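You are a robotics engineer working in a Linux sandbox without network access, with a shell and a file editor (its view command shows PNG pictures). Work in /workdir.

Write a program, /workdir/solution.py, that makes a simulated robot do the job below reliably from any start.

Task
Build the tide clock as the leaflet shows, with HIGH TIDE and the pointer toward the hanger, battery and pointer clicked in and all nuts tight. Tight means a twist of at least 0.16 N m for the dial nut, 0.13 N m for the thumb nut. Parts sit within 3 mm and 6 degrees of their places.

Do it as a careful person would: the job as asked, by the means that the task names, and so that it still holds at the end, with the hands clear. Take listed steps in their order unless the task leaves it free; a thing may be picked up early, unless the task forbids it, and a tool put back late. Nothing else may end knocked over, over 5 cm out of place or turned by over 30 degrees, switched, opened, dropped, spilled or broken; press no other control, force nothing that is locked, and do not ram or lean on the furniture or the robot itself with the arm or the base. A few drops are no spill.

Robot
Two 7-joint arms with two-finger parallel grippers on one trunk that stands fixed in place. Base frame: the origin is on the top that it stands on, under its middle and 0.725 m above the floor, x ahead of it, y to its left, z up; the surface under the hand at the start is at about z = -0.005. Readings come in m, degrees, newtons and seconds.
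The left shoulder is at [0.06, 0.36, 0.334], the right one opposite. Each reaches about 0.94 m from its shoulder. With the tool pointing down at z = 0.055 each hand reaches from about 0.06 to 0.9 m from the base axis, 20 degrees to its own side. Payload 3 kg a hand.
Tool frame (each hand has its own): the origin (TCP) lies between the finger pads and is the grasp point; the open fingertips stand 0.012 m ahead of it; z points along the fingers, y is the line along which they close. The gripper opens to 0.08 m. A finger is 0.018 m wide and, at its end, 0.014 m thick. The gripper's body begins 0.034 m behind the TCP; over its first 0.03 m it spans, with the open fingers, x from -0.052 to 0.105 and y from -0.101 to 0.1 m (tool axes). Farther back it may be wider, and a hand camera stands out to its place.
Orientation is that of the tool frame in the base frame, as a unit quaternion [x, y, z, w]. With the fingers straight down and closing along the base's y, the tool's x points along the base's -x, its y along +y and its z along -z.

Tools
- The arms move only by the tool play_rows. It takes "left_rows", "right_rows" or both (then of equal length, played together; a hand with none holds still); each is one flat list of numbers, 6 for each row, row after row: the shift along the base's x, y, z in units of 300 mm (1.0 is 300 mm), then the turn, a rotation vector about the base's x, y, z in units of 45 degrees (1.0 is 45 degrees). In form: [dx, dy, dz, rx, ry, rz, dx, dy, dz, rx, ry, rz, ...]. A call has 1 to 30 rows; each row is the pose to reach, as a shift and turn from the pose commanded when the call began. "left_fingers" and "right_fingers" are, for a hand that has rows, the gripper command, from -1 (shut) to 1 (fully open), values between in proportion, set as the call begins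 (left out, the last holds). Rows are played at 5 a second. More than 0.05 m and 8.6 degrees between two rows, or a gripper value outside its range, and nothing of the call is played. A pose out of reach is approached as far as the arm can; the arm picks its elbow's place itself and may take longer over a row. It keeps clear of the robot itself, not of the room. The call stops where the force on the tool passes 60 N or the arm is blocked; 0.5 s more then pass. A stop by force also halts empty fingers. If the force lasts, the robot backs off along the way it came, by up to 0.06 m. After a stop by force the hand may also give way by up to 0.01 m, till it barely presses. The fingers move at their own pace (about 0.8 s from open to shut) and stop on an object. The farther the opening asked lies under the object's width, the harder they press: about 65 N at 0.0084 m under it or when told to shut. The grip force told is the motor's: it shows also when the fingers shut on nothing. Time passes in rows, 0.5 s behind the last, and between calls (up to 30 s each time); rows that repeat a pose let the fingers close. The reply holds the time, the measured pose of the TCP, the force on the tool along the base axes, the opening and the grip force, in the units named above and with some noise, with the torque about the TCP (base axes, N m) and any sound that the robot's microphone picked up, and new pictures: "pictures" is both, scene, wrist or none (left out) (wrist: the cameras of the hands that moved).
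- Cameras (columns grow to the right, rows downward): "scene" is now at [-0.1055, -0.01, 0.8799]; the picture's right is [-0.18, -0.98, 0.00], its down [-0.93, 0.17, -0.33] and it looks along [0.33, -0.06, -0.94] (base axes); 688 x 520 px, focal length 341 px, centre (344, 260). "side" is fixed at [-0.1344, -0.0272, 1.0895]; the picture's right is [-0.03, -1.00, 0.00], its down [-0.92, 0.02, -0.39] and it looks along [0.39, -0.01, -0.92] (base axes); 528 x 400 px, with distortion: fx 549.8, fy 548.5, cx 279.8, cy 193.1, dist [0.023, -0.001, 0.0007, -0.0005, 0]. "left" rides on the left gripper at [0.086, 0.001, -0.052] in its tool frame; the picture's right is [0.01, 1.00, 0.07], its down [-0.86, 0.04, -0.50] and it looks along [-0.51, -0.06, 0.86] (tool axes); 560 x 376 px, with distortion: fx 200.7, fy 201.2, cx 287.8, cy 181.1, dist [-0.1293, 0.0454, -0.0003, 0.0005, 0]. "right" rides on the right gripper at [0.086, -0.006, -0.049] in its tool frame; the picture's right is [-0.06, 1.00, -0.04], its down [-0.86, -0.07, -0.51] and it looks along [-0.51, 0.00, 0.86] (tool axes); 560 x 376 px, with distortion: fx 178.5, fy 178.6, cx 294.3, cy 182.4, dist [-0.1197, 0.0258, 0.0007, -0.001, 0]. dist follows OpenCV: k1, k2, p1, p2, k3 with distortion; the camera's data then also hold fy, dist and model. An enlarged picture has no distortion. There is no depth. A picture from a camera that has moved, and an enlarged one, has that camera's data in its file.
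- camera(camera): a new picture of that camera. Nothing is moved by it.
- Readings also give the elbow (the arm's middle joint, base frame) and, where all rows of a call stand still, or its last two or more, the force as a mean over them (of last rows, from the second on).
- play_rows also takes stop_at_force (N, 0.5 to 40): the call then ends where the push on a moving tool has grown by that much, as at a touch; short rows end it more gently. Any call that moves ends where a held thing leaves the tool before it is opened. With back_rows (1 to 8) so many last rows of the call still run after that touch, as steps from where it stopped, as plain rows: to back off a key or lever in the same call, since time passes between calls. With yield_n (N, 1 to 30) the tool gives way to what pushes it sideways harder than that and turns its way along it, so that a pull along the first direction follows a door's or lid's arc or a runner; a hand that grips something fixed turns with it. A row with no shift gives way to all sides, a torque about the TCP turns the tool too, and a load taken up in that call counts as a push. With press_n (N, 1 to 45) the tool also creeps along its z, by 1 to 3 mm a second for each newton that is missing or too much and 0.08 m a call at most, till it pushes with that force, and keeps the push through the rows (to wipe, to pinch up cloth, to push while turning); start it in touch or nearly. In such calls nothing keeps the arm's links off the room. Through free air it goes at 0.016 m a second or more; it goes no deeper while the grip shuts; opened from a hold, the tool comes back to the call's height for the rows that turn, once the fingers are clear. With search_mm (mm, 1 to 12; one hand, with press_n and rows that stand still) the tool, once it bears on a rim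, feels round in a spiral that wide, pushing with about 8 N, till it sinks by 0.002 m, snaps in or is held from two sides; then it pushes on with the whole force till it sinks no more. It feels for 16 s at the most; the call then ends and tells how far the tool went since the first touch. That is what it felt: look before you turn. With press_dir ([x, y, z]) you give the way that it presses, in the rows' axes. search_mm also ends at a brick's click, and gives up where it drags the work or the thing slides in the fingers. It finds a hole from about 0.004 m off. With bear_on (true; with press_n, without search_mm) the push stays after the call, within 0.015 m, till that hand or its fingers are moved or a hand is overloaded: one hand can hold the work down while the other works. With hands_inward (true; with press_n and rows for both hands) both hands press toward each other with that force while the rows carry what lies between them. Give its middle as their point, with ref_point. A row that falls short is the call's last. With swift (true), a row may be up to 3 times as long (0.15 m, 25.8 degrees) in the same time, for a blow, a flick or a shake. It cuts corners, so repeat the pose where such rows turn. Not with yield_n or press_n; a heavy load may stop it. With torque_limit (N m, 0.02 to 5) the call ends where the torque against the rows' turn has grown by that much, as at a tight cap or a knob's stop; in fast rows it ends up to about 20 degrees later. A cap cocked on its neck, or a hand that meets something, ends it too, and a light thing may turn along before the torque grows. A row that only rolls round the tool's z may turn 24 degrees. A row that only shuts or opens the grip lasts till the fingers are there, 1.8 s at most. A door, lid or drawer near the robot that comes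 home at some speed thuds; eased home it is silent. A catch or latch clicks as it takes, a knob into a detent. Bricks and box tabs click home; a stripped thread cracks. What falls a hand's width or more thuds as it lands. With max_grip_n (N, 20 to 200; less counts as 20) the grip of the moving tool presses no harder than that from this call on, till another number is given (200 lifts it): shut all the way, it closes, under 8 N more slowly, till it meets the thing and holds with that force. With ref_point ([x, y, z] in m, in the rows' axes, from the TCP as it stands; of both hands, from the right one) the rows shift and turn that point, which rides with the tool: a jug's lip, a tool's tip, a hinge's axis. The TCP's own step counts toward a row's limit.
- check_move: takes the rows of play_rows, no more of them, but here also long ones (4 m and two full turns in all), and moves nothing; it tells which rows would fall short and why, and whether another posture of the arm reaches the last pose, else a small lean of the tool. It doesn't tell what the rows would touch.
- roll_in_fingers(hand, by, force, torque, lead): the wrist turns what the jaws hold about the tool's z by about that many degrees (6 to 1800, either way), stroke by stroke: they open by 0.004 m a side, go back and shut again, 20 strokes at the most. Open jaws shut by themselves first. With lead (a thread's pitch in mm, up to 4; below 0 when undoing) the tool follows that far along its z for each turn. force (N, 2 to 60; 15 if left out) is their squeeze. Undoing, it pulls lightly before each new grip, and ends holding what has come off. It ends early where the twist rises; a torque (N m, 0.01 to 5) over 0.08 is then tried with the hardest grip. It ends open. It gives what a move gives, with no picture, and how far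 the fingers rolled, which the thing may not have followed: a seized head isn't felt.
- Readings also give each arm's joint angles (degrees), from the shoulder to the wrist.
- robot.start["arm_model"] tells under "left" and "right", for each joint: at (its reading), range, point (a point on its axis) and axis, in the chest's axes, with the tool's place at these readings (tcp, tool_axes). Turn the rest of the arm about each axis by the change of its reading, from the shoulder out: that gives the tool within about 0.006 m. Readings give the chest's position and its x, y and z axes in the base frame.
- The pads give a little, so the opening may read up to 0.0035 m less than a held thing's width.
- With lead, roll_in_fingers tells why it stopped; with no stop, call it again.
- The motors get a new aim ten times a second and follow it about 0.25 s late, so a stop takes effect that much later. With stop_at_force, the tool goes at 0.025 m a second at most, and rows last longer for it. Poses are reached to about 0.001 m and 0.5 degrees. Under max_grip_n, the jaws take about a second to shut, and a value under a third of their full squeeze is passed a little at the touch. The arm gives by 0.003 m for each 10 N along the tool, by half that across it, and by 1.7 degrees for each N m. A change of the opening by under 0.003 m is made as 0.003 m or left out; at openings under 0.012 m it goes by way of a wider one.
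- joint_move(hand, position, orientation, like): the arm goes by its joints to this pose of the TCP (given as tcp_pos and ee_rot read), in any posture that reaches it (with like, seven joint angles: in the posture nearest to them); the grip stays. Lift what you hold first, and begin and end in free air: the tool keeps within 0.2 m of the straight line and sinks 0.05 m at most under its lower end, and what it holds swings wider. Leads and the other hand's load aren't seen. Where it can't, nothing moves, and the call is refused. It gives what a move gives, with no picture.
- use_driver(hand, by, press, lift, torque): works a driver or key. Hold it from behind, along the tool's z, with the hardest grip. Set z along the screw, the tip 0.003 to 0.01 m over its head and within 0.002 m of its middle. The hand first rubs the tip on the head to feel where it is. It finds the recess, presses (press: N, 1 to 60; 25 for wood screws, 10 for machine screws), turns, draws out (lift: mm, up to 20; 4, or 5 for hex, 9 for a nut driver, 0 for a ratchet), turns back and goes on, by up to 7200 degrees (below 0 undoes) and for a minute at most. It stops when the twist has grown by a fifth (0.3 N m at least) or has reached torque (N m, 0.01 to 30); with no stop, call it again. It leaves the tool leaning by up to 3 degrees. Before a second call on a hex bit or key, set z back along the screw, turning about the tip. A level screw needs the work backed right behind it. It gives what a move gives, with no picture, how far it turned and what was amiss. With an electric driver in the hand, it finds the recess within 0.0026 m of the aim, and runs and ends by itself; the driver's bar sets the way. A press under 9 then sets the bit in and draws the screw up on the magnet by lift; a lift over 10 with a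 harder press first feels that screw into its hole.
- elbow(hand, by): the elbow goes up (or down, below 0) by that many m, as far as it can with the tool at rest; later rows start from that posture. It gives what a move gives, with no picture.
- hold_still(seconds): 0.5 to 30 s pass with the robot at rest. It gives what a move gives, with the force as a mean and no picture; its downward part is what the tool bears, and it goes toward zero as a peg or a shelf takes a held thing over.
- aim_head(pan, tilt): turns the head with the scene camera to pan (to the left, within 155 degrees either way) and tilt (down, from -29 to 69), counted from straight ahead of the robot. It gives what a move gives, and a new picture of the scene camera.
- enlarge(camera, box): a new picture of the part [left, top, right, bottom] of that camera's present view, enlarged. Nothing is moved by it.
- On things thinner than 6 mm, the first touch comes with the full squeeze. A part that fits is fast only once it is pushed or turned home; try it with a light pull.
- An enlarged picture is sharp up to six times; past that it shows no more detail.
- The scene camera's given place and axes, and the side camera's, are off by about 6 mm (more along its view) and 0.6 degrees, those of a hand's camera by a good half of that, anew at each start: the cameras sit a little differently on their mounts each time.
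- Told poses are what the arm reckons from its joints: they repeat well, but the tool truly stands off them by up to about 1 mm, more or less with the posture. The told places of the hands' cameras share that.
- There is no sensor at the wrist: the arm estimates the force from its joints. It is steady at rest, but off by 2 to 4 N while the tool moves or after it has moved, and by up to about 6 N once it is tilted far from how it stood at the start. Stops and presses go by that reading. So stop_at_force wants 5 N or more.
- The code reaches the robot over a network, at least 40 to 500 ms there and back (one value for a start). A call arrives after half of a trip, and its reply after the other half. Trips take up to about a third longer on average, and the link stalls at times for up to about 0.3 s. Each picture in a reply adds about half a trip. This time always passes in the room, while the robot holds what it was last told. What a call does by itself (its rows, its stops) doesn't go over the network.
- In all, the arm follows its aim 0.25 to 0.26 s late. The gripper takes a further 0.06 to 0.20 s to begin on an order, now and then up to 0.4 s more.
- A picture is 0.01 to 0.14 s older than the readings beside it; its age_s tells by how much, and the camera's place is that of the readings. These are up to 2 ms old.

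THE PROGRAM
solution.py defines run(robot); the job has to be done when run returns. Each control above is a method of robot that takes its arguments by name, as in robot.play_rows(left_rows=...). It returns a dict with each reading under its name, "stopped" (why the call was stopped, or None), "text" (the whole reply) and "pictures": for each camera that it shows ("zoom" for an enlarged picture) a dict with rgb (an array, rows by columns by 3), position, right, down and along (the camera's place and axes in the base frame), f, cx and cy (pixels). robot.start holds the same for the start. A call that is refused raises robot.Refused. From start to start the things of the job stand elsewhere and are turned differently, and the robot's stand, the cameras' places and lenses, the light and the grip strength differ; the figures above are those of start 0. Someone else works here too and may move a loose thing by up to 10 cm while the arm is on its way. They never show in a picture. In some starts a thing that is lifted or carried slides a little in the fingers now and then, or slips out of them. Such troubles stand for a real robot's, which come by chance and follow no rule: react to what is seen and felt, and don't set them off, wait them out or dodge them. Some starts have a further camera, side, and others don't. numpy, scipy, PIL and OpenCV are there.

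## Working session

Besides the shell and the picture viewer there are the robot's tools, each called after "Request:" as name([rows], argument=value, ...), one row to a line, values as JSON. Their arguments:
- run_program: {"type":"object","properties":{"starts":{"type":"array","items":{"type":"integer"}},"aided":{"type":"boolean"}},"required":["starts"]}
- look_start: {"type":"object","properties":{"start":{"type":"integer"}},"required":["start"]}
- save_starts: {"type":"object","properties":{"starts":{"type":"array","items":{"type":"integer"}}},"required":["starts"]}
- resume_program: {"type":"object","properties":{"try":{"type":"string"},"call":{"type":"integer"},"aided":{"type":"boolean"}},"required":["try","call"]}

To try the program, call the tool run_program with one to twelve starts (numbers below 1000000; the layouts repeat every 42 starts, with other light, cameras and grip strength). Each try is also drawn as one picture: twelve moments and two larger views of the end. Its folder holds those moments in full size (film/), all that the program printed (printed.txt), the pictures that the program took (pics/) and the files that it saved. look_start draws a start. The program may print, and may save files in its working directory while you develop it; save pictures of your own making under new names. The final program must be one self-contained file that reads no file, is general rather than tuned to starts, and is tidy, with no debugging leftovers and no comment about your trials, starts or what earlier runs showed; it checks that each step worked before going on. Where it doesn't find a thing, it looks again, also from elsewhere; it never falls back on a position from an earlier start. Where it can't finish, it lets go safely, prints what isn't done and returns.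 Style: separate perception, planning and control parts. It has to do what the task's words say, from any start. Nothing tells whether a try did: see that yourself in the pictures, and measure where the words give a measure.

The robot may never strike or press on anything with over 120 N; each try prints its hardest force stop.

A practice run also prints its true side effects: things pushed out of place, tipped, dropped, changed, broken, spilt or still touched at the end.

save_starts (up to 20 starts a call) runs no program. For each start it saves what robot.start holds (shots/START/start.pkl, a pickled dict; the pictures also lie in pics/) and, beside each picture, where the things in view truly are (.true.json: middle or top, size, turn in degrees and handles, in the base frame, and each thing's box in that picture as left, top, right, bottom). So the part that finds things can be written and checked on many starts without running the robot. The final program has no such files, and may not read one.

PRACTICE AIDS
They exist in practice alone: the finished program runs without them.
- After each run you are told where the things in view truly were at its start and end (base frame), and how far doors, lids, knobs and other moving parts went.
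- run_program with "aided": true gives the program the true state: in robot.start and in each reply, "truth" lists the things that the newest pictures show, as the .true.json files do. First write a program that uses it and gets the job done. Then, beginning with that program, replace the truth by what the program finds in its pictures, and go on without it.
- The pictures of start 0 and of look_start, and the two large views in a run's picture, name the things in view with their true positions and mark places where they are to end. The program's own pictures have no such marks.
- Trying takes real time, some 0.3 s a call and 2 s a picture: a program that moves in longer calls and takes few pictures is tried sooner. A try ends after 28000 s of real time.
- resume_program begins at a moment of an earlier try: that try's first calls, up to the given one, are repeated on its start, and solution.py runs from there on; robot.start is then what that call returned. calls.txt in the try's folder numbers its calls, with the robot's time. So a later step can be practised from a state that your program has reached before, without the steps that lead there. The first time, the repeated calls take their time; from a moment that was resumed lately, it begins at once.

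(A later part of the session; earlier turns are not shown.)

```bash
cd /workdir && cat src/k_arm.py src/m_look.py
```

```text
# ======================================================================================
# Control: arms and cameras
# ======================================================================================

GIVE = 0.3 * MM  # how far an arm yields along its tool for each newton
TOUCH_FORCE, GUARD_FORCE = 6.0, 10.0
ROLL_STEP = 23.5


class Setback(Exception):
    """A step did not work out and may be tried again."""


class Camera:
    """A camera on a carrier. error is how it truly sits on its mount, tone how the table looks to it."""

    def __init__(self, robot, name, picture, carrier):
        self.robot, self.name = robot, name
        self.mount = carrier.inverse() @ camera_pose(picture)
        self.frame = vec(*picture["rgb"].shape[1::-1])
        self.focal, self.centre = picture["f"], vec(picture["cx"], picture["cy"])
        self.bend = picture.get("dist", (0, 0))[:2]
        self.half_angle = math.degrees(math.atan2(min(self.centre[1], self.frame[1] - self.centre[1]), self.focal))
        self.error = np.zeros(6)
        self.tone = None

    def box(self, carrier, points, margin):
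        """The part of the picture that holds some points and a margin round them."""
        local = (carrier @ self.mount).local(points)
        depth = np.maximum(local[:, 2:], 0.03)
        flat = local[:, :2] / depth
        square = np.minimum((flat ** 2).sum(axis=1, keepdims=True), 2.5)
        pixels = flat * (1 + self.bend[0] * square + self.bend[1] * square ** 2) * self.focal + self.centre
        low = np.clip((pixels - margin * self.focal / depth).min(axis=0), 0, self.frame)
        high = np.clip((pixels + margin * self.focal / depth).max(axis=0), 0, self.frame)
        sides = self.frame * max(*((high - low) / self.frame), 1 / 6)
        corner = np.clip((low + high - sides) / 2, 0, self.frame - sides)
        return *corner, *(corner + sides)

    def look(self, carrier, points=None, margin=0.0):
        box = (0, 0, *self.frame) if points is None else self.box(carrier, points, margin)
        reply = self.robot.enlarge(camera=self.name, box=[int(value) for value in box])
        return View(reply["pictures"]["zoom"], self.error)


def encode(start, poses):
    """Poses as the robot's rows, counted from a commanded pose; turns run on past half a circle."""
    rows, last = [], np.zeros(3)
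    for pose in poses:
        rotvec = turn_between(start.R, pose.R)
        other = rotvec - 360 * unit(rotvec)
        last = other if np.linalg.norm(other - last) < np.linalg.norm(rotvec - last) else rotvec
        rows += [*((pose.p - start.p) / 0.3), *(last / 45)]
    return [float(value) for value in rows]


class Arm:
    """One arm with its gripper and camera. aim is the pose last commanded, pose the one last measured.

    load is the thing in the fingers, with its body placed in the tool frame.
    """

    def __init__(self, robot, hand, room):
        self.robot, self.hand, self.room = robot, hand, room
        self.heard_click = False
        self.read(robot.start)
        self.aim = self.pose
        self.camera = Camera(robot, hand, robot.start["pictures"][hand], self.pose)
        self.load = None
        self.parked = False
        self.calibrated = False

    def read(self, reply):
        self.pose = Pose(vec(*reply[self.hand + "_tcp_pos"]), Rotation.from_quat(reply[self.hand + "_ee_rot"]).as_matrix())
        self.elbow = vec(*reply[self.hand + "_elbow"])
        self.twist = reply[self.hand + "_ft_torque"][2]
        self.opening = reply[self.hand + "_grip_width"]
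        self.heard_click |= any(line.startswith("heard") and ("snap" in line or "click" in line)
                                for line in reply["text"].splitlines())

    @property
    def bulk(self):
        return Bulk(self.opening, self.load and self.load.body)

    @property
    def fingers(self):
        return Body(draw_fingers(round(self.opening / MM)), self.pose)

    @property
    def carried(self):
        return self.load.body.at(self.pose @ self.load.body.pose)

    @property
    def screens(self):
        return [self.fingers, self.carried] if self.load else [self.fingers]

    def look(self, points=None, margin=0.0):
        return self.camera.look(self.pose, points, margin)

    def reaches(self, poses):
        """Whether the robot says that it can follow these rows from where it stands."""
        lowest = int(np.argmin([pose.p[2] for pose in poses]))
        picks = sorted({lowest, *np.linspace(len(poses) - 1, 0, 29).round().astype(int)})
        try:
            reply = self.robot.check_move(**{self.hand + "_rows": encode(self.aim, [poses[k] for k in picks])})
        except self.robot.Refused:
            return False
        return "fall short" not in reply["text"]

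    def play(self, poses, opening=None, **options):
        """Plays one call of rows and tells why it stopped early, if it did."""
        options[self.hand + "_rows"] = encode(self.aim, poses)
        if opening is not None:
            options[self.hand + "_fingers"] = float(np.clip(opening / 0.04 - 1, -1, 1))
        reply = self.robot.play_rows(**options)
        self.read(reply)
        self.parked = False
        stopped = reply["stopped"]
        if stopped and "row's line" in stopped:
            way = unit(poses[-1].p - self.aim.p)
            self.aim = Pose(self.aim.p + way * (way @ (self.pose.p - self.aim.p)), poses[-1].R)
        elif stopped or "out of reach" in reply["text"]:
            self.aim = self.pose
        else:
            self.aim = poses[-1]
        return stopped

    def set_fingers(self, opening):
        self.play([self.aim], opening)

    def raise_elbow(self):
        """Brings back an elbow that has drifted aside, and tells how far it then is from the walls."""
        posture = Posture(self.hand, self.aim)
        aside = abs((self.elbow - posture.shoulder) @ heading(posture.swing + 90))
        if aside > (0.04 if self.room.walls.distance(self.elbow[None], 1.0)[0] < 0.3 else 0.12):
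            self.read(self.robot.elbow(hand=self.hand, by=0.3))
        return self.room.walls.distance(self.elbow[None], 1.0)[0]

    def follow(self, poses, opening=None, **options):
        """Moves through free air."""
        stopped = self.play(poses, opening, **options)
        if stopped or np.linalg.norm(self.pose.p - poses[-1].p) > 0.006:
            raise Setback(f"the {self.hand} hand did not get through: {stopped or 'out of reach'}")

    def go(self, goal, opening=None):
        """Moves in a straight line; unless that is upward, slowly and ready to stop at a touch."""
        guard = {} if goal.p[2] > self.aim.p[2] + 0.002 else {"stop_at_force": GUARD_FORCE}
        self.follow(straight(self.aim, goal, 0.025), opening, **guard)

    def way(self, goal, bulk, then=()):
        """Rows that lead to a pose clear of the room, if the robot can follow them and some more."""
        routes = itertools.islice(self.room.routes(self.hand, self.aim, goal, bulk), 6)
        return next((rows for rows in routes if self.reaches([*rows, *then])), None)

    def travel(self, goal, opening=None):
        """Goes to a pose by a clear way, in short legs while the elbow is near a wall; tells if there was a way."""
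        slack, bulk = self.raise_elbow(), replace(self.bulk, opening=max(self.opening, opening or 0))
        rows = self.way(goal, bulk)
        if not rows:
            return False
        above = goal.at_height(self.room.travel_height(goal, bulk))
        descends = goal.p[2] < above.p[2] - 0.004
        if descends:
            rows = [row for row in rows if flat_distance(row.p, goal.p) > 1e-5 or row.p[2] > above.p[2] - 1e-5] + [above]
        while rows:
            count = int(np.clip((slack - 0.12) / 0.015, 5, 24))
            self.follow(rows[:count], opening)
            rows = rows[count:]
            slack = self.raise_elbow() if rows else slack
        if descends:
            self.go(goal)
        return True

    def rise(self, extra=0.0):
        height = self.room.travel_height(self.aim, self.bulk) + extra
        if height > self.aim.p[2]:
            self.go(self.aim.at_height(height))

    def park(self):
        """Takes the arm out of the way of the other one and of the head's view, with its elbow straight up."""
        if self.parked:
            return
        if not any(self.travel(place) for place in self.room.parking_places(self.hand)):
            raise Setback(f"the {self.hand} arm finds no way to its parking place")
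        swing = Posture(self.hand, self.aim).swing * -np.sign(SHOULDERS[self.hand][1])
        self.read(self.robot.joint_move(hand=self.hand, position=self.aim.p.tolist(),
                                        orientation=Rotation.from_matrix(self.aim.R).as_quat().tolist(),
                                        like=[float(swing), -35, 0, 121, 0, 94, 0]))
        self.parked = True

    def bear_down(self, force):
        """Aims so far under the tool that the arm's give presses with a force; tells whether something bears it."""
        depth = force * GIVE
        self.play(straight(self.aim, self.aim.at_height(self.pose.p[2] - depth), 2 * MM))
        return self.pose.p[2] - self.aim.p[2] > 0.55 * depth

    def ease_off(self):
        self.play([self.aim.at_height(self.pose.p[2])])

    def feel_down(self, z, step=1.5 * MM):
        """Lowers the tool gently toward a height, and tells whether it came to bear on something."""
        while self.aim.p[2] > z + 0.1 * MM:
            stopped = self.play(straight(self.aim, self.aim.at_height(z), step)[:30], stop_at_force=TOUCH_FORCE)
            if stopped and "force" not in stopped:
                raise Setback(f"the {self.hand} hand was stopped on its way down: {stopped}")
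            if (stopped or self.pose.p[2] > self.aim.p[2] + 0.8 * MM) and self.bear_down(TOUCH_FORCE):
                return True
        return False

    def roll(self, angle, first=(), last=(), opening=None):
        """Rolls the upright tool, anticlockwise from above, between some steps given as shifts."""
        count = math.ceil(abs(angle) / ROLL_STEP)
        steps = ([np.r_[shift, 0, 0, 0] for shift in first] + [vec(0, 0, 0, 0, 0, angle / max(count, 1))] * count
                 + [np.r_[shift, 0, 0, 0] for shift in last])
        stopped = self.play(list(itertools.accumulate(steps, Pose.nudged, initial=self.aim))[1:], opening)
        if stopped:
            raise Setback(f"the {self.hand} hand was stopped while turning: {stopped}")


# ======================================================================================
# Control: looking
# ======================================================================================

HEAD_TILES = list(itertools.product(((-0.1, 0.36), (0.26, 0.78)), ((-0.68, 0.08), (-0.08, 0.64))))
OUT_OF_THE_HEADS_SIGHT = [(0.19, -0.47), (0.33, -0.54), (0.11, 0.0), (0.19, 0.47), (0.33, 0.54)]
SEARCH_DISC = Shape().circle(100, 0, 16).tube(0, 100, 0, 1)


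class Lookout:
    """Takes the pictures that keep the room's map true, and lets one arm at a time into the room."""

    def __init__(self, robot, room, arms):
        self.robot, self.room, self.arms = robot, room, arms
        self.head = None
        self.doubts = []

    def colours(self, camera, view, screens=()):
        room = self.room
        places = room.table.places(0.008)
        places = places[view.shows(view.project(places))]
        for body in room.fixtures + [thing.body for thing in room.things]:
            places = places[body.distance(places + UP * 0.002) > 0.012]
        if len(places) > 20:
            camera.tone = main_tone(tones(view.sample(view.project(places))), camera.tone)
        tone = main_tone(tones(view.smooth[::8, ::8]).reshape(-1, 3)) if camera.tone is None else camera.tone
        return Colours(view, tone, [*room.fixtures, *screens])

    def missing(self, kind):
        wanted = 1 if kind is REST else sum(seat.kind is kind and seat not in self.room.fitted for seat in SEATS)
        return wanted - sum(thing.kind is kind for thing in self.room.loose)

    def gather(self, pictures):
        """Adds the missing loose things that some pictures show, the large ones first."""
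        room, places = self.room, self.room.table.places(0.003)
        for kind in KINDS:
            if self.missing(kind) <= 0:
                continue
            seen = [thing for colours in pictures for thing in spot(kind, colours, places, room.size)]
            for thing, doubt in itertools.product(seen, self.doubts):
                if doubt.kind is kind and flat_distance(doubt.body.pose.p, thing.body.pose.p) < 0.02:
                    thing.score *= 0.85
            while self.missing(kind) > 0 and (best := surest(seen)):
                room.loose.append(best)
                seen = [thing for thing in seen if flat_distance(thing.body.pose.p, best.body.pose.p) > 0.015]
                for colours in pictures:
                    colours.hide(best.body)

    def find_clock(self, overview):
        """Finds the case, with whatever is in it, from the head; at first its size is open, too."""
        room = self.room
        kind, sizes = (room.clock.kind, [room.size]) if room.clock else (CASE, [1.0, 0.9, 0.95, 1.05, 1.1])
        seen = []
        for place in overview.peaks(kind.shape, room.table.places(0.006), sizes[0], 3):
            colours = self.colours(self.head, self.head.look(ORIGIN, place[None], 0.15))
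            seen += [(thing, colours.view) for size in sizes for thing in spot(kind, colours, patch(place, 0.021, 0.003), size, 1)]
            if surest((thing for thing, _ in seen), 0.75):
                break
        clock = surest(thing for thing, _ in seen)
        if not clock:
            raise Setback("the case is not to be seen")
        if not room.clock:
            clock.body = fit(clock.body, [dict(seen)[clock]], freedom(yaw=3, size=0.03), reach=(2, 1, 0.6)).body
        room.clock, room.size = clock, clock.body.size

    def survey(self):
        """Maps the table anew from the head, with both arms out of the way."""
        room = self.room
        for arm in self.arms.values():
            arm.park()
        if not self.head:
            self.head = Camera(self.robot, "scene", self.robot.aim_head(pan=0, tilt=69)["pictures"]["scene"], ORIGIN)
        overview = self.colours(self.head, self.head.look(ORIGIN))
        if not room.leaflet:
            room.leaflet = find_leaflet(overview, room.table)
            overview.hide(room.leaflet)
        self.find_clock(overview)
        room.loose = []
        self.gather([self.colours(self.head, self.head.look(ORIGIN, lattice(xs, ys, room.level)), [room.clock.body])
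                     for xs, ys in HEAD_TILES])

    def search_table(self, kind):
        """Looks over the table with the hands' cameras until a missing thing turns up."""
        room = self.room
        places = np.vstack([[(x, y, room.level) for x, y in OUT_OF_THE_HEADS_SIGHT],
                            *(lattice((0.05, 0.22, 0.39, 0.56), y, room.level) for y in np.arange(-0.54, 0.55, 0.18))])
        for place in places[room.table.covers(places, -0.04)]:
            if any(fixture.distance(place[None] + UP * 0.01)[0] < 0 for fixture in room.fixtures):
                continue
            arm = self.use("left" if place[1] > 0.01 else "right")
            disc = Body(SEARCH_DISC, Pose(place))
            if self.hover_over(arm, disc, arm.aim):
                screens = arm.screens + [thing.body for thing in room.things]
                self.gather([self.colours(arm.camera, arm.look(disc.edges, 0.02), screens)])
            if any(thing.kind is kind for thing in room.loose):
                return

    def find(self, kind):
        if not any(thing.kind is kind for thing in self.room.loose):
            self.search_table(kind)
        thing = surest((thing for thing in self.room.loose if thing.kind is kind), 0)
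        if not thing:
            raise Setback(f"the {kind.name} is nowhere to be seen")
        return thing

    def use(self, hand):
        """Gives the room to one arm."""
        arm = self.arms[hand]
        for other in self.arms.values():
            if other is not arm:
                other.park()
        if not arm.calibrated:
            self.calibrate(arm)
        return arm

    def hover_over(self, arm, body, like, opening=None, distance=None, slant=0):
        bulk = replace(arm.bulk, opening=opening or arm.opening)
        poses = viewpoints(self.room, arm.hand, arm.camera, body, like, bulk, distance, slant)
        return any(arm.travel(pose, opening) for pose in itertools.islice(poses, 10))

    def find_again(self, arm, thing, view, span):
        """Tells whether a view shows a thing within a span of its known place, and notes where."""
        room = self.room
        colours = self.colours(arm.camera, view, arm.screens + [other.body for other in room.things if other is not thing])
        kind = thing.kind if arm.calibrated else replace(thing.kind, heights=(0, -7, 7, -14, 14))
        found = surest(spot(kind, colours, patch(thing.body.pose.at_height(room.level).p, span, 0.003), room.size, 2), 0.45)
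        if found:
            thing.body, thing.score = found.body, found.score
        return bool(found)

    def study(self, arm, thing, like, opening=None, distance=None):
        """Looks down on a thing from close by, following it if it has been moved, and returns that view."""
        slant = 0
        for _ in range(4):
            if not self.hover_over(arm, thing.body, like, opening, distance, slant):
                raise Setback(f"the {arm.hand} hand cannot get a look at the {thing.kind.name}")
            view = arm.look(thing.body.edges, 0.022)
            if self.find_again(arm, thing, view, 0.021):
                return view
            if not self.find_again(arm, thing, arm.look(), 0.135):
                if slant:
                    break
                slant, distance = 30, 0.24
        self.doubts.append(thing)
        raise Setback(f"the {thing.kind.name} is not where it was seen")

    def touch_rim(self, arm):
        """The height at which the shut fingers meet the case's rim, or the ring on it, and that height in the drawing."""
        room = self.room
        drawn = RIM_HEIGHT + sum(seat.kind.shape.height for seat in room.fitted if seat.kind is RING)
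        for angle in sorted((90, 270, 45, 135, 225, 315), key=lambda a: abs(wrap(a + room.clock.body.pose.yaw, 180)), reverse=True):
            point = room.clock.body.to_room(74 * heading(angle) + UP * drawn)
            for pose in poses_to_press(room, arm.hand, point, room.clock.body.pose.yaw + angle + vec(0, 180)):
                if arm.travel(pose.raised(0.018), 0.0) and arm.feel_down(pose.p[2] - 0.018):
                    return arm.pose.p[2] - FINGERTIP, drawn
        raise Setback(f"the {arm.hand} hand did not meet the case's rim")

    def calibrate(self, arm):
        """Finds how a hand's camera truly sits, and the table's height and the parts' size, on the case."""
        room, clock = self.room, self.room.clock
        known, views, sightings = clock.body.pose.p, [], []
        middle = bearing(known - SHOULDERS[arm.hand]) + MIDDLE_TWIST[arm.hand]
        sense = np.sign(Posture(arm.hand, arm.aim).twist) or 1
        for twist, distance in ((110, None), (20, 0.16), (-70, 0.24), (-130, 0.16)):
            views.append(self.study(arm, clock, Pose(known, pointing_down(middle + sense * twist)), 0.0, distance))
            sightings.append(clock.body)
            clock.body = clock.body.at(clock.body.pose.at_height(room.level))
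        found = fit_camera(sightings, views, room.level, 0.004)
        if not found:
            raise Setback("the pictures of the case do not agree")
        clock.body = found.body
        touched, drawn = self.touch_rim(arm)
        arm.rise()
        found = fit_camera(sightings, [*views, arm.look(clock.body.edges, 0.006)], touched - drawn * found.body.size * MM, 0.0)
        if not found:
            raise Setback("the case does not stand where the hand felt it")
        offset = found.body.pose.p - known
        if any(other.calibrated for other in self.arms.values()) or np.linalg.norm(offset) > 0.025:
            offset = offset * (0, 0, 1)
        room.correct(offset, found.body.size)
        self.head.error = self.head.error + np.r_[offset @ self.head.mount.R, 0, 0, 0]
        clock.body, arm.camera.error, arm.calibrated = found.body, found.camera_error, True

    def track_clock(self, arm, screens=()):
        """Tells whether the clock is still about where it was, and notes its exact place."""
        clock = self.room.clock
        view, screens = arm.look(clock.body.edges, 0.006), [*arm.screens, *screens]
        body = search(clock.body, view, 3 * MM, (0, -2, 2), screens, cells=4)
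        found = fit(body, [view], freedom(z=1 * MM, yaw=2), screens)
        if found.score() < 0.45:
            return False
        clock.body = found.body
        return True

    def line_up(self, arm, seat):
        """Measures, in one picture, how the load sits in the fingers and where the shaft stands in the case."""
        room, carried = self.room, arm.carried
        view = arm.look(np.vstack([carried.edges, room.seated(seat).edges]), 0.008)
        turning = 3 * bool(seat.kind.symmetry)
        found = fit(carried, [view], freedom(xy=0.5 * MM, z=0.5 * MM, tilt=0.5, yaw=turning), [arm.fingers], reach=(0.8, 0.4, 0.25))
        slid = fit(search(carried, view, 6 * MM, screens=[arm.fingers]), [view],
                   freedom(xy=4 * MM, z=4 * MM, tilt=6, yaw=turning), [arm.fingers], reach=(2, 1.2, 0.8, 0.4, 0.25))
        found = slid if slid.score() > found.score() + 0.12 else found
        arm.load.body = carried.at(arm.pose.inverse() @ found.body.pose)
        if seat.on_shaft:
            movement = fit(room.seated(SEATS[0]), [view], freedom(xy=0.4 * MM),
                           [room.clock_without(SEATS[0]), *arm.screens], reach=(0.6, 0.4, 0.25))
            room.build_in(SEATS[0], movement.body)
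        return found.score() > 0.35

    def inspect(self, arm, seat, height):
        """The body of a part that sits in its seat at a height, as seen from above, or None if it is not there."""
        room = self.room
        wanted = room.seated(seat)
        if not self.track_clock(arm, [wanted]):
            self.study(arm, room.clock, arm.aim)
        wanted = room.seated(seat)
        wanted = wanted.at(wanted.pose.at_height(room.clock.body.to_room((0, 0, height))[2]))
        view, screens = arm.look(wanted.edges, 0.01), [room.clock_without(seat), arm.fingers]
        turns = (0, -3, 3, -6, 6, -9, 9) if seat.kind.symmetry else (0,)
        found = fit(search(wanted, view, 3 * MM, turns, screens, cells=6), [view], freedom(yaw=max(turns)), screens)
        askew = abs(wrap(found.body.pose.yaw - wanted.pose.yaw))
        in_place = found.score() > 0.4 and flat_distance(found.body.pose.p, wanted.pose.p) < 3.5 * MM and askew < 4.5
        return found.body if in_place else None

    def watch_turning(self, arm, seat):
        """How far the clock has turned with the nut that the hand is on, in degrees clockwise."""
        room, clock = self.room, self.room.clock
        body, pivot = room.clock_without(seat), Pose(room.seated(seat).pose.p)
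        view, screens = arm.look(body.edges, 0.004), [room.seated(seat), arm.fingers]

        def support(trial):
            trace = Trace(trial, view, screens)
            return trace.support(trace.pixels[None], max(1.5, 0.8 * MM * trace.density.mean()))[0]

        trials = [body.at(Pose.upright(pivot.p, angle) @ pivot.inverse() @ body.pose) for angle in np.arange(-30, 4, 1.0)]
        starts = {body, max(trials, key=support)}
        found = max((fit(start, [view], freedom(z=0.5 * MM, yaw=2), screens) for start in starts), key=Fit.score)
        if found.score() < 0.35:
            raise Setback("the clock has moved away under the hand")
        clock.body = clock.body.at(found.body.pose)
        return wrap(body.pose.yaw - found.body.pose.yaw)

    def gauge_nut(self, arm, seat, advance):
        """How far a nut that should have gone down by advance still stands above its seat."""
        room = self.room
        nut = room.seated(seat)
        view = arm.look(nut.edges, 0.016)
        rest = fit(room.clock_without(seat), [view], freedom(xy=1 * MM), [nut, arm.fingers], reach=(0.8, 0.4, 0.25)).body
        room.clock.body = room.clock.body.at(rest.pose)
        nut = room.seated(seat)
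        fits = [fit(nut.at(nut.pose.raised(-drop)), [view], freedom(xy=0.0, z=1 * MM), [rest, arm.fingers], reach=(0.5, 0.3, 0.2))
                for drop in advance + vec(0, -1, 1) * MM]
        room.build_in(seat, max(fits, key=Fit.score).body)
        return room.gap(seat)
```

```bash
cd /workdir && cat src/p_job.py
```

```text
# ======================================================================================
# Control: the job
# ======================================================================================

THREAD_PITCH = 1.0 * MM
LAST_GAP = 0.45 * MM  # from this height above its seat a nut is turned in small steps
RUNNING_FORCE, HOLDING_FORCE, MOST_CLICK_FORCE = 6.0, 30.0, 52.0
TIGHT_TWIST = 0.25
PROBE_OFFSETS = np.vstack([np.zeros(3), around(0.6, 0, 6), around(1.2, 0, 10), around(1.9, 0, 14)]) * MM
TRIES_PER_STEP = 8


class Builder:
    """Puts the parts into the clock, one at a time."""

    def __init__(self, robot):
        self.robot = robot
        self.room = Room(find_table(View(robot.start["pictures"]["scene"], np.zeros(6)), NOMINAL_LEVEL))
        self.arms = {hand: Arm(robot, hand, self.room) for hand in HANDS}
        self.lookout = Lookout(robot, self.room, self.arms)
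        self.move = None
        self.tried = []

    def candidates(self, thing, seat):
        """Moves for a thing, the best first; a change of hands counts against a move, and so do failed tries."""
        def cost(move):
            arm = self.arms[move.hand]
            return move.cost + 0.6 * arm.parked + 0.4 * (not arm.calibrated) + self.tried.count(move.key)
        direct = sorted(moves_into_clock(self.room, thing, seat), key=cost)
        yield from (move for move in direct if cost(move) < 4)
        yield from (move for move in moves_to_table(self.room, thing, seat) if self.tried.count(move.key) < 2)
        yield from (move for move in direct if cost(move) >= 4)

    def within_reach(self, arm, thing, move):
        bulk = Bulk(move.width + SLACK_TO_TAKE)
        taking, leaving = tool_pose(thing.body, move.grip), tool_pose(move.goal, move.grip)
        onward = next(self.room.routes(arm.hand, taking, leaving, bulk), None)
        return bool(onward and arm.way(taking, bulk, onward))

    def choose(self, thing, seat):
        """A move that the robot can make, planned on a close look by the hand that is to make it, and that look."""
        views, refused = {}, set()
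        for _ in range(80):
            move = next((m for m in self.candidates(thing, seat) if m.key not in refused), None)
            if not move:
                break
            arm = self.lookout.use(move.hand)
            if not self.within_reach(arm, thing, move):
                refused.add(move.key)
            elif arm in views:
                self.tried.append(move.key)
                return move, views[arm]
            else:
                views = {arm: self.lookout.study(arm, thing, tool_pose(thing.body, move.grip), move.width + SLACK_TO_TAKE)}
        raise Setback(f"no hand can get at the {thing.kind.name}")

    def holds(self, arm):
        return max(self.move.width - 4.5 * MM, 1 * MM) < arm.opening < self.move.width + 2.5 * MM

    def take(self, arm, thing, from_above):
        room, move = self.room, self.move
        pose = tool_pose(thing.body, move.grip)
        hover = max(thing.body.top + 0.004 - thing.body.to_room(move.grip.spot)[2], 0.016)
        if not arm.travel(pose.raised(hover), move.width + SLACK_TO_TAKE):
            raise Setback(f"there is no way to the {thing.kind.name}")
        thing.body, score = triangulate(thing, room.level, from_above, arm.look(thing.body.edges, 0.012), arm.screens)
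        if score < 0.35:
            raise Setback(f"the {thing.kind.name} is no longer under the hand")
        move.grip = raised_over_rest(room, thing, [move.grip])[0]
        pose = tool_pose(thing.body, move.grip)
        arm.go(pose.at_height(arm.aim.p[2]))
        if arm.feel_down(pose.p[2], 2.5 * MM):
            raise Setback(f"the fingers met something above the {thing.kind.name}")
        arm.set_fingers(0.0)
        if not self.holds(arm):
            raise Setback(f"the fingers did not close on the {thing.kind.name}")
        held = thing.body.at(arm.pose.inverse() @ thing.body.pose)
        arm.load = Thing(thing.kind, held.at(held.pose.shifted(held.to_room(move.grip.spot) * (0, -1, 0))))
        room.loose.remove(thing)
        arm.rise()

    def let_go(self, arm):
        arm.ease_off()
        arm.set_fingers(self.move.width + SLACK_TO_LEAVE)
        arm.load = None
        arm.rise(0.02)

    def set_down(self, arm, first=()):
        """Puts the load on the table, at the first free place where nothing turns out to lie under it."""
        room, taken = self.room, []
        for goal in itertools.chain(first, resting_places(room, arm.hand, arm.load, self.move.grip)):
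            pose = tool_pose(goal, self.move.grip)
            if any(flat_distance(goal.pose.p, place) < 0.03 for place in taken) or not arm.travel(pose.raised(0.022)):
                continue
            arm.feel_down(pose.p[2] - 0.006)
            if arm.pose.p[2] < pose.p[2] + 0.004 or len(taken) == 2:
                room.loose.append(Thing(arm.load.kind, goal))
                return self.let_go(arm)
            taken.append(goal.pose.p)
            arm.rise()
        raise Setback(f"there is no free place for the {arm.load.kind.name}")

    def seat_pose(self, arm, seat, height):
        """The tool's pose that holds the load upright over its seat, its foot at a height in the case's drawing."""
        wanted, held = self.room.seated(seat).pose, arm.load.body.pose
        planned, symmetry = self.move.goal.pose.yaw, seat.kind.symmetry
        yaw = planned + wrap(wanted.yaw - planned, symmetry) if symmetry else planned
        foot = wanted.at_height(self.room.clock.body.to_room((0, 0, height))[2]).p
        R = turn((0, 0, yaw)) @ held.R.T if symmetry else pointing_down(yaw + self.move.grip.yaw)
        return Pose(foot - R @ held.p, R)

    def bring_over(self, arm, seat):
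        for _ in range(3):
            if not arm.travel(self.seat_pose(arm, seat, CASE.shape.height).raised(0.018)):
                raise Setback(f"there is no way to the clock with the {seat.name}")
            if self.lookout.track_clock(arm):
                break
            self.lookout.study(arm, self.room.clock, arm.aim)
        else:
            raise Setback("the clock is not under the hand")
        if not self.holds(arm) or not self.lookout.line_up(arm, seat):
            raise Setback(f"the {seat.name} has slipped in the fingers")

    def lower_into(self, arm, seat):
        """Lowers the load until it rests at its landing height, probing round if it stops higher."""
        pose = self.seat_pose(arm, seat, seat.landing)
        deep_enough = pose.p[2] + 1.6 * MM
        arm.go(self.seat_pose(arm, seat, seat.entry).raised(0.004))
        for offset in PROBE_OFFSETS:
            if offset.any():
                clear = arm.pose.p[2] + 2 * MM
                arm.follow([arm.aim.at_height(clear), pose.shifted(offset).at_height(clear)])
            if not arm.feel_down(pose.p[2] - 4.5 * MM, 1 * MM) or not self.holds(arm):
                break
            if arm.pose.p[2] < deep_enough:
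                return
            if not offset.any() and not self.lookout.track_clock(arm):
                break
        raise Setback(f"the {seat.name} does not go into its place")

    def push_home(self, arm, z):
        """Presses harder and harder until something clicks; else tells whether the tool is down at a height."""
        for force in np.linspace(10, MOST_CLICK_FORCE, 7):
            if arm.heard_click:
                break
            arm.bear_down(force)
        return arm.heard_click or arm.pose.p[2] < z + 0.8 * MM

    def press_in(self, arm, seat):
        """Clicks in a part that lies on its catch, with the tips of the shut fingers."""
        room, part = self.room, self.room.seated(seat)
        top = part.to_room(vec(0, -4 * (seat.kind is BATTERY), seat.kind.shape.height)) - UP * room.gap(seat)
        for pose in poses_to_press(room, arm.hand, top, part.pose.yaw + vec(90, 270)):
            if arm.travel(pose.raised(0.026), 0.0):
                arm.go(pose.raised(0.01))
                arm.feel_down(pose.p[2] - 0.002)
                clicked = self.push_home(arm, pose.p[2] + 0.7 * MM)
                arm.rise(0.02)
                return clicked
        return False

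    def tighten(self, arm, seat, span):
        """Turns a nut step by step while holding the clock down with it; tells whether it came tight."""
        arm.set_fingers(0.0)
        arm.bear_down(HOLDING_FORCE)
        twists, tight = [], False
        for _ in range(int(span / 22.5)):
            arm.roll(-22.5)
            twists.append(arm.twist)
            tight = self.lookout.watch_turning(arm, seat) > 2.5
            if tight or arm.twist - np.median(twists) > TIGHT_TWIST:
                break
        loaded = arm.twist
        arm.ease_off()
        arm.set_fingers(self.move.width + SLACK_TO_TAKE)
        return tight or loaded - arm.twist > TIGHT_TWIST

    def screw_down(self, arm, seat):
        """Runs a nut, which sits on its thread, down stroke by stroke; tells whether it came tight."""
        room, still, opening = self.room, np.zeros(3), self.move.width + SLACK_TO_TAKE
        gap, idle_strokes = room.gap(seat), 0
        while idle_strokes < 5:
            point = tool_pose(room.seated(seat), self.move.grip).p
            low, high = stroke_range(room, arm.hand, point, opening)
            if flat_distance(point, arm.aim.p) > 0.01 or arm.aim.p[2] > point[2] + 0.01:
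                if not arm.travel(Pose(point, pointing_down(high)).raised(0.02), opening) or arm.feel_down(point[2]):
                    return False
            yaw = Posture(arm.hand, arm.aim).yaw
            if arm.load:
                back, arm.load = high - yaw, None
                arm.ease_off()
                arm.roll(back, first=[still])
            else:
                back = (high - yaw + 1) // 45 * 45
                arm.roll(back, first=[still], last=[point - arm.aim.p], opening=opening)
            span = yaw + back - low
            free = min(span, (gap - LAST_GAP) / THREAD_PITCH * 360)
            advance = max(free, 0) / 360 * THREAD_PITCH
            if free > 40:
                push = UP * RUNNING_FORCE * GIVE
                arm.roll(-free, first=[still, -push], last=[push - UP * advance], opening=0.0)
            elif self.tighten(arm, seat, span):
                return True
            before, gap = gap, self.lookout.gauge_nut(arm, seat, advance)
            idle_strokes = 0 if before - gap > max(0.4 * advance, 0.1 * MM) else idle_strokes + 1
        return False

    def insert(self, seat):
        """Brings a part from the table to its seat, where the hand keeps hold of it."""
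        room = self.room
        for _ in range(3):
            thing = self.lookout.find(seat.kind)
            self.move, view = self.choose(thing, seat)
            arm = self.arms[self.move.hand]
            self.take(arm, thing, view)
            if self.move.into_clock:
                break
            self.set_down(arm, [self.move.goal])
        else:
            raise Setback(f"the {seat.name} cannot be taken so that it fits")
        self.bring_over(arm, seat)
        arm.heard_click = False
        self.lower_into(arm, seat)
        part = room.seated(seat)
        room.build_in(seat, part.at(part.pose.at_height(arm.carried.pose.p[2])))

    def fasten(self, arm, seat):
        """Clicks a part in or screws it down, if it needs that, and lets go of it; tells whether it is fast."""
        if seat.kind in (DIAL_NUT, THUMB_NUT):
            fast = self.screw_down(arm, seat)
            self.let_go(arm)
            return fast
        if arm.load:
            if seat.kind is POINTER:
                self.push_home(arm, -math.inf)
            self.let_go(arm)
        return seat.kind not in (BATTERY, POINTER) or arm.heard_click or self.press_in(arm, seat)

    def fit_part(self, seat):
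        room, lookout = self.room, self.lookout
        if seat in room.fitted:
            arm = lookout.use(self.move.hand)
            lookout.study(arm, room.clock, arm.aim)
        else:
            self.insert(seat)
            arm = self.arms[self.move.hand]
        fast = self.fasten(arm, seat)
        room.build_in(seat, lookout.inspect(arm, seat, seat.place[2] if fast else room.fitted[seat][0][2]))
        if seat not in room.fitted or not fast:
            raise Setback(f"the {seat.name} does not sit as it should")
        self.tried.clear()

    def free_hands(self):
        """Leaves both hands empty, open and above the table."""
        for arm in self.arms.values():
            if arm.parked:
                continue
            if arm.load and self.holds(arm):
                arm.rise()
                self.set_down(arm)
            elif self.move:
                self.let_go(arm)

    def attempt(self, step):
        """Does a step, starting over with a new survey after a setback; tells whether it got done."""
        for again in range(TRIES_PER_STEP):
            try:
                if again:
                    self.free_hands()
                    self.lookout.survey()
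                step()
                return True
            except (Setback, self.robot.Refused) as setback:
                print(f"Setback: {setback}")
        return False

    def begin(self):
        for arm in self.arms.values():
            arm.play(straight(arm.aim, arm.aim.at_height(max(arm.aim.p[2], 0.36))))
        self.lookout.survey()

    def finish(self):
        self.free_hands()
        for arm in self.arms.values():
            arm.park()


def run(robot):
    builder = Builder(robot)
    undone = list(SEATS)
    if builder.attempt(builder.begin):
        while undone and builder.attempt(lambda: builder.fit_part(undone[0])):
            undone.pop(0)
    builder.attempt(builder.finish)
    print("Not done: " + ", ".join(seat.name for seat in undone) if undone else "The tide clock is built.")
```

```bash
cd /workdir && cat src/d_fit.py src/e_spot.py
```

```text
# ======================================================================================
# Perception: fitting a model's edges to pictures
# ======================================================================================

def camera_pose(picture):
    axes = np.c_[picture["right"], picture["down"], picture["along"]]
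    return Pose(vec(*picture["position"]), Rotation.from_matrix(axes).as_matrix())


class View:
    """An undistorted picture with its camera; error is the camera's offset from its told place."""

    def __init__(self, picture, error):
        self.rgb = np.ascontiguousarray(picture["rgb"])
        self.told = camera_pose(picture)
        self.focal = float(picture["f"])
        self.centre = vec(picture["cx"], picture["cy"]) - 0.5
        self.smooth = cv2.GaussianBlur(self.rgb.astype(np.float32), (0, 0), 0.8)
        self.correct(error)

    def correct(self, error):
        self.pose = self.told @ Pose(error[:3], turn(error[3:]))

    def project(self, points):
        local = self.pose.local(points)
        return local[..., :2] / np.maximum(local[..., 2:], 1e-3) * self.focal + self.centre

    def pixels_per_metre(self, points):
        return self.focal / np.maximum(self.pose.local(points)[..., 2], 1e-3)

    def shows(self, pixels, border=2):
        rows, columns = self.rgb.shape[:2]
        return ((pixels[..., 0] >= border) & (pixels[..., 0] < columns - 1 - border)
                & (pixels[..., 1] >= border) & (pixels[..., 1] < rows - 1 - border))

    def sample(self, pixels):
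        grid = pixels.reshape(len(pixels), -1, 2).astype(np.float32)
        colours = cv2.remap(self.smooth, grid, None, cv2.INTER_LINEAR, borderMode=cv2.BORDER_REPLICATE)
        return colours.reshape(pixels.shape[:-1] + (3,))

    def slide_to_height(self, point, z):
        """The point at height z that appears at the same pixel as the given one."""
        ray = point - self.pose.p
        return self.pose.p + ray * (z - self.pose.p[2]) / ray[2]

    def sees(self, points, bodies):
        """Which points lie in the picture and behind none of the bodies."""
        free = self.shows(self.project(points))
        for body in bodies:
            free &= ~body.shape.hides(body.to_drawing(points), body.to_drawing(self.pose.p))
        return free


def contrast(before, after):
    """Step between two colours against their brightness; a change of hue counts more than a shadow."""
    step = after - before
    grey = step.mean(axis=-1)
    tint = step - grey[..., None]
    return np.sqrt(grey ** 2 + 2.0 * (tint ** 2).sum(axis=-1)), (before + after).mean(axis=-1) / 2 + 30.0


class Trace:
    """The visible edge samples of a body in one view."""

    def __init__(self, body, view, screens):
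        self.view = view
        drawn = body.shape.outline(body.to_drawing(view.pose.p))
        room = body.to_room(drawn)
        self.index = np.flatnonzero(view.sees(room, [body, *screens]))
        self.drawn, room = drawn[self.index], room[self.index]
        self.pixels = view.project(room)
        ahead = room + body.shape.tangents[self.index] @ body.pose.R.T * 1e-4
        self.along = unit(view.project(ahead) - self.pixels)
        self.across = self.along[:, ::-1] * (1, -1)
        self.density = view.pixels_per_metre(room)

    def shift(self, body):
        """How far each sample moves across its edge, in pixels, with the body at another place."""
        return ((self.view.project(body.to_room(self.drawn)) - self.pixels) * self.across).sum(axis=1)

    def support(self, pixels, width):
        """Mean evidence of edges for each set of sample places in pixels (sets by samples by 2)."""
        def strength(direction):
            step, level = contrast(self.view.sample(pixels - direction * width),
                                   self.view.sample(pixels + direction * width))
            return step / level
        evidence = np.maximum(strength(self.across) - strength(self.along), 0)
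        return (evidence / (evidence + 0.12) * self.view.shows(pixels)).mean(axis=1)

    def nearest_edges(self, reach):
        """Offset in pixels from each sample to its likeliest edge within reach, and the trust in it."""
        spread = np.maximum(reach * self.density, 1.0)[:, None]
        half = int(min(2.5 * spread.max(), 45)) + 3
        steps = np.arange(-half, half + 1)
        line = self.pixels[:, None] + self.across[:, None] * steps[:, None]
        profile = np.mean([self.view.sample(line + self.along[:, None] * k) for k in (-3, -1.5, 0, 1.5, 3)], axis=0)
        slope, level = contrast(profile[:, :-2], profile[:, 2:])
        left, middle, right = slope[:, :-2], slope[:, 1:-1], slope[:, 2:]
        peak = (middle >= left) & (middle > right) & self.view.shows(line[:, 2:-2])
        place = steps[2:-2] + 0.5 * (right - left) / np.maximum(2 * middle - left - right, 1e-6) * peak
        strength = (middle / level[:, 1:-1]) ** 2
        clear = peak * strength / (strength + 0.07 ** 2)
        trust = clear * np.exp(-0.5 * (place / spread) ** 2)
        best = (np.arange(len(trust)), (trust * strength ** 0.15).argmax(axis=1))
        return place[best], trust[best]


@dataclass
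class Fit:
    body: Body
    camera_error: np.ndarray
    telling: np.ndarray
    trust: np.ndarray

    def score(self):
        """Share of the visible edge samples that the pictures bear out; less if the telling ones are missing."""
        if len(self.trust) < 4:
            return 0.0
        telling = self.trust[self.telling]
        return float(min(self.trust.mean(), 2 * telling.mean()) if len(telling) > 12 else self.trust.mean())


def search(body, view, span, turns=(0,), screens=(), cells=10):
    """The place within span in the level plane, and among some turns, where most edges are met."""
    ticks = np.linspace(-span, span, 2 * cells + 1)
    shifts = np.array([(x, y, 0) for x in ticks for y in ticks])
    best, found = -1.0, body
    for angle in turns:
        turned = body.nudged(vec(0, 0, 0, 0, 0, angle, 0))
        trace = Trace(turned, view, screens)
        if len(trace.index) < 8:
            continue
        width = max(1.5, 0.8 * span / cells * trace.density.mean())
        support = trace.support(view.project(turned.to_room(trace.drawn) + shifts[:, None]), width)
        if support.max() > best:
            best, found = support.max(), turned.nudged(np.r_[shifts[support.argmax()], 0, 0, 0, 0])
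    return found


def freedom(xy=0.01, z=0.0, tilt=0.0, yaw=0.0, size=0.0):
    """How far a fit may take a body from the guess (standard deviations)."""
    return vec(xy, xy, z, tilt, tilt, yaw, size)


def fit(body, views, free, screens=(), reach=(1.5, 0.8, 0.4, 0.25), camera=None):
    """Moves a body until its edges lie on those of the views.

    camera, as (error, freedom), lets the error shared by the views be solved along with it.
    """
    error, camera_free = camera or (np.zeros(6), np.zeros(6))
    sigma = np.r_[free, camera_free]
    active = np.flatnonzero(sigma)
    state = np.zeros(13)

    def placed(at):
        if camera:
            for view in views:
                view.correct(error + at[7:])
        return body.nudged(at)

    for radius in np.repeat(reach, 2) * MM:
        now = placed(state)
        traces = [t for t in (Trace(now, view, screens) for view in views) if len(t.index)]
        if not traces:
            return Fit(now, error, np.zeros(0, bool), np.zeros(0))
        offset, trust = map(np.concatenate, zip(*(t.nearest_edges(radius) for t in traces)))
        noise = np.concatenate([np.maximum(radius * t.density, 1.0) for t in traces])
        slopes = []
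        for k in active:
            probe = placed(state + np.eye(13)[k] * sigma[k] * 0.01)
            slopes.append(np.concatenate([t.shift(probe) for t in traces]) / 0.01)
        slopes = np.array(slopes).T
        step = np.zeros(len(active))
        for _ in range(4):
            weight = trust / (noise ** 2 + 4 * (offset - slopes @ step) ** 2)
            step = np.linalg.solve(slopes.T @ (slopes * weight[:, None]) + np.eye(len(active)),
                                   slopes.T @ (weight * offset) - state[active] / sigma[active])
        state[active] += step * sigma[active]
    telling = np.concatenate([body.shape.telling[t.index] for t in traces])
    return Fit(placed(state), error + state[7:], telling, trust)


# ======================================================================================
# Perception: finding things by their colours
# ======================================================================================

def tones(rgb):
    """Redness, blueness and brightness, as logarithms so that light and colour cast only add to them."""
    log = np.log(rgb + 8.0)
    return np.stack([log[..., 0] - log[..., 1], log[..., 2] - log[..., 1], log.mean(axis=-1)], axis=-1)


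def tint_gap(samples, tone):
    return np.linalg.norm((samples - tone)[..., :2], axis=-1)


def main_tone(samples, seed=None):
    """The commonest tone among samples, or the commonest near a seed."""
    tone = np.median(samples, axis=0) if seed is None else seed
    for reach in (0.15, 0.08, 0.05) if seed is None else (0.08, 0.05):
        near = tint_gap(samples, tone) < reach
        if near.mean() > 0.08:
            tone = np.median(samples[near], axis=0)
    return tone


@dataclass
class Table:
    """The table top, with x pointing at the wall behind it."""
    pose: Pose
    depth: float
    width: float

    def covers(self, points, margin=0.0):
        local = np.abs(self.pose.local(points))
        return (local[..., 0] < self.depth / 2 - margin) & (local[..., 1] < self.width / 2 - margin)

    def places(self, spacing):
        xs, ys = (np.arange(-side / 2, side / 2, spacing) for side in (self.depth, self.width))
        return self.pose.apply(lattice(xs, ys, 0))


def find_table(view, level):
    """The rectangle of the even colour that lies before the robot."""
    xs, ys = np.arange(-0.45, 1.15, 0.005), np.arange(-1.0, 1.0, 0.005)
    plane = lattice(xs, ys, level).reshape(len(xs), len(ys), 3)
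    pixels = view.project(plane)
    seen = tones(cv2.GaussianBlur(view.sample(pixels), (0, 0), 0.8))
    middle = (np.abs(plane[..., 0] - 0.3) < 0.2) & (np.abs(plane[..., 1]) < 0.3)
    tone = main_tone(seen[middle])
    outlines = []
    for tolerance in (0.085, 0.06, 0.04):
        mask = (tint_gap(seen, tone) < tolerance) & (np.abs(seen[..., 2] - tone[2]) < 0.7) & view.shows(pixels)
        mask = cv2.morphologyEx(mask.astype(np.uint8), cv2.MORPH_OPEN, np.ones((3, 3)))
        labels = cv2.connectedComponents(mask, connectivity=4)[1]
        top = (np.bincount(labels[middle], minlength=labels.max() + 1) > 50)[labels] & (labels > 0)
        centre, sides, angle = cv2.minAreaRect(plane[top][:, :2].astype(np.float32))
        depth, width = sides if abs(wrap(angle, 180)) < 45 else sides[::-1]
        yaw = wrap(angle, 90)
        if depth > width:
            depth, width, yaw = width, depth, wrap(yaw + 90, 180)
        outlines.append(Table(Pose.upright((*centre, level), yaw), depth, width))
    return min(outlines, key=lambda table: math.dist((table.depth, table.width), TABLE_SIZE))


def rising(value, edge, width):
    return np.clip((value - edge) / width + 0.5, 0, 1)


def backdrop(seen, tone):
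    """The table's tone all over a picture, following slow changes of the light."""
    small = seen[::4, ::4] - tone.astype(np.float32)
    bare = ((tint_gap(small, 0) < 0.08) & (np.abs(small[..., 2]) < 0.7)).astype(np.float32)
    local = cv2.GaussianBlur(small * bare[..., None], (0, 0), 12) / (cv2.GaussianBlur(bare, (0, 0), 12)[..., None] + 0.03)
    return cv2.resize(local, seen.shape[1::-1]) + tone.astype(np.float32)


class Colours:
    """How far each pixel of a view is of each named colour, judged against the table's tone."""

    def __init__(self, view, tone, screens):
        self.view = view
        seen = tones(view.smooth)
        red, blue, light = np.moveaxis(seen - backdrop(seen, tone), -1, 0)
        black = rising(-light, 0.95, 0.3)
        glare = rising(view.smooth[..., :2].min(axis=-1), 232, 20) * rising(light, 0.25, 0.2)
        thing = np.max([rising(np.hypot(red, blue), 0.09, 0.08), black, glare], axis=0)
        grey = thing * rising(blue, 0.03, 0.1) * rising(-red, -0.38, 0.1) * rising(red, -0.22, 0.1)
        pale = thing * rising(light, 0.2, 0.2) * rising(blue, -0.03, 0.1) * rising(-red, -0.36, 0.1)
        self.maps = {
            "table": 1 - thing, "warm": rising(red, 0.27, 0.12), "pale": pale,
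            "brass": np.maximum(rising(red, 0.1, 0.1) * rising(-blue, 0.12, 0.15) * rising(light, -0.6, 0.4), glare),
            "blue": rising(-red, 0.1, 0.12) * rising(blue, 0.18, 0.12),
            "dark": np.maximum(grey * rising(-light, -0.4, 0.5), black), "bright": rising(light, 0.3, 0.6),
            "cream": pale * rising(red - blue, -0.07, 0.12), "sky": pale * rising(blue - red, 0.07, 0.12),
            "steel": np.maximum(grey * rising(light, -0.3, 0.3), glare),
        }
        self.hidden = np.pad(np.zeros(red[2:, 2:].shape, np.uint8), 1, constant_values=1)
        self.screens = []
        for body in screens:
            self.hide(body)

    def hide(self, body):
        """Leaves out the pixels that a known body covers."""
        self.screens.append(body)
        for chunk in body.shape.chunks:
            corners = body.to_room(chunk)
            if self.view.pose.local(corners)[:, 2].min() > 0.01:
                cv2.fillConvexPoly(self.hidden, cv2.convexHull(self.view.project(corners).round().astype(np.int32)), 1)

    def match(self, paints, places, yaw, size):
        """How well the paints of a shape agree with the picture at each place, from 0 to 1."""
        rows, columns = self.view.rgb.shape[:2]
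        product, in_sight = 1.0, 0.0
        for colour, points in paints:
            pixels = self.view.project(places[:, None] + points @ turn((0, 0, yaw)).T * (size * MM))
            pixels = np.clip(pixels + 0.5, 0, (columns - 1, rows - 1)).astype(int)
            index = pixels[..., 1] * columns + pixels[..., 0]
            share, clear = self.maps[colour.removeprefix("not ")].ravel()[index], self.hidden.ravel()[index] == 0
            share = 1 - share if colour.startswith("not ") else share
            product = product * (((share * clear).sum(axis=1) + 0.01) / (clear.sum(axis=1) + 0.03) * 0.98 + 0.02)
            in_sight = in_sight + clear.mean(axis=1) / len(paints)
        return product ** (1 / len(paints)) * rising(in_sight, 0.45, 0.5)

    def peaks(self, shape, places, size, count):
        """The places where a shape may lie, whichever way it is turned."""
        places = places[self.match(shape.paints[:1], places, 0, size) > 0.35]
        scores = self.match(shape.paints[:2], places, 0, size)
        for _ in range(count):
            if not len(places) or scores.max() < 0.45:
                return
            near = np.linalg.norm(places - places[scores.argmax()], axis=1) < np.clip(shape.radius * MM, 0.016, 0.03)
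            yield places[near & (scores > 0.95 * scores.max())].mean(axis=0)
            scores[near] = 0


def patch(centre, span, spacing):
    ticks = np.arange(-span, span + spacing / 2, spacing)
    return lattice(ticks, ticks, 0) + centre


def examine(kind, colours, place, size):
    """The likeliest pose of a kind of thing near a place on the table, by its colours and then by its edges."""
    view, shape = colours.view, kind.shape
    places = patch(place, 9.6 * MM, 1.6 * MM)
    yaws = np.arange(0, max(kind.symmetry, 1), 3)
    scores = np.array([colours.match(shape.paints, places, yaw, size) for yaw in yaws])
    top, things = scores.max(), []
    while scores.max() >= 0.75 * top:
        turned, placed = np.unravel_index(scores.argmax(), scores.shape)
        scores[np.abs(wrap(yaws - yaws[turned], kind.symmetry or 360)) < 70] = -1
        for height in kind.heights:
            foot = view.slide_to_height(places[placed], place[2] + height * size * MM)
            body = search(Body(shape, Pose.upright(foot, yaws[turned]), size), view, 4 * MM,
                          (-6, -3, 0, 3, 6) if kind.symmetry else (0,), colours.screens, cells=6)
            found = fit(body, [view], freedom(yaw=5 * bool(kind.symmetry)), colours.screens, reach=(1.5, 0.8, 0.5))
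            agreement = colours.match(shape.paints, found.body.pose.p[None], found.body.pose.yaw, size)[0]
            things.append(Thing(kind, found.body, agreement * math.sqrt(found.score())))
    return max(things, key=lambda thing: thing.score)


def spot(kind, colours, places, size, count=3):
    """Sightings of a kind of thing among some places on the table."""
    places = places[colours.view.shows(colours.view.project(places))]
    return [examine(kind, colours, place, size) for place in colours.peaks(kind.shape, places, size, count)]


def surest(things, least=0.5):
    return max((thing for thing in things if thing.score >= least), key=lambda thing: thing.score, default=None)


def triangulate(thing, level, from_above, from_aside, screens):
    """The place of a thing that was found in one view, made exact with a second one, and its score in that."""
    body, fits = thing.body, []
    for height in thing.kind.heights:
        foot = from_above.slide_to_height(body.pose.p, level + height * body.size * MM)
        fits.append(fit(body.at(Pose(foot, body.pose.R)), [from_above, from_aside],
                        freedom(z=1 * MM, yaw=3 * bool(thing.kind.symmetry)), screens))
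    body = max(fits, key=Fit.score).body
    return body, fit(body, [from_aside], freedom(xy=0.2 * MM), screens, reach=(0.4,)).score()


def fit_camera(sightings, views, level, doubt):
    """Fits a body that stands at a level, give or take doubt, together with the error of the camera that saw it.

    The sightings are the body as it seemed to stand in the first views. Gives None if a view disagrees.
    """
    rows = [np.c_[np.eye(3), -view.told.R] for view, _ in zip(views, sightings)] + [np.diag([0, 0, 3, 0.3, 0.3, 0.2])]
    goals = [body.pose.p for body in sightings] + [vec(0, 0, 3 * level, 0, 0, 0)]
    x, y, _, *shift = np.linalg.lstsq(np.vstack(rows), np.concatenate(goals), rcond=None)[0]
    body = sightings[0].at(Pose(vec(x, y, level), sightings[0].pose.R))
    found = fit(body, views, freedom(z=doubt, yaw=3, size=0.02), reach=(5, 3, 2, 1.2, 0.7, 0.4),
                camera=(np.r_[shift, 0, 0, 0], vec(0.004, 0.004, 0.006, 0.4, 0.4, 0.4)))
    worst = min(fit(found.body, [view], freedom(xy=0.2 * MM), reach=(0.6,)).score() for view in views)
    return found if worst > 0.45 else None


def find_leaflet(colours, table):
    """The leaflet, which stands near the middle of the table's far edge."""
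    places = table.pose.apply(lattice(table.depth / 2 - np.arange(0.05, 0.24, 0.008), np.arange(-0.3, 0.3, 0.008), 0))
    trials = [(colours.match(LEAFLET.paints, places, yaw, size), yaw, size)
              for yaw in table.pose.yaw - 90 + np.arange(-12, 13, 2) for size in (0.92, 0.96, 1.0, 1.04, 1.08)]
    scores, yaw, size = max(trials, key=lambda trial: trial[0].max())
    rough = Body(LEAFLET, Pose.upright(places[scores.argmax()], yaw), size)
    return fit(rough, [colours.view], freedom(yaw=3, size=0.03), reach=(8, 5, 3)).body
```

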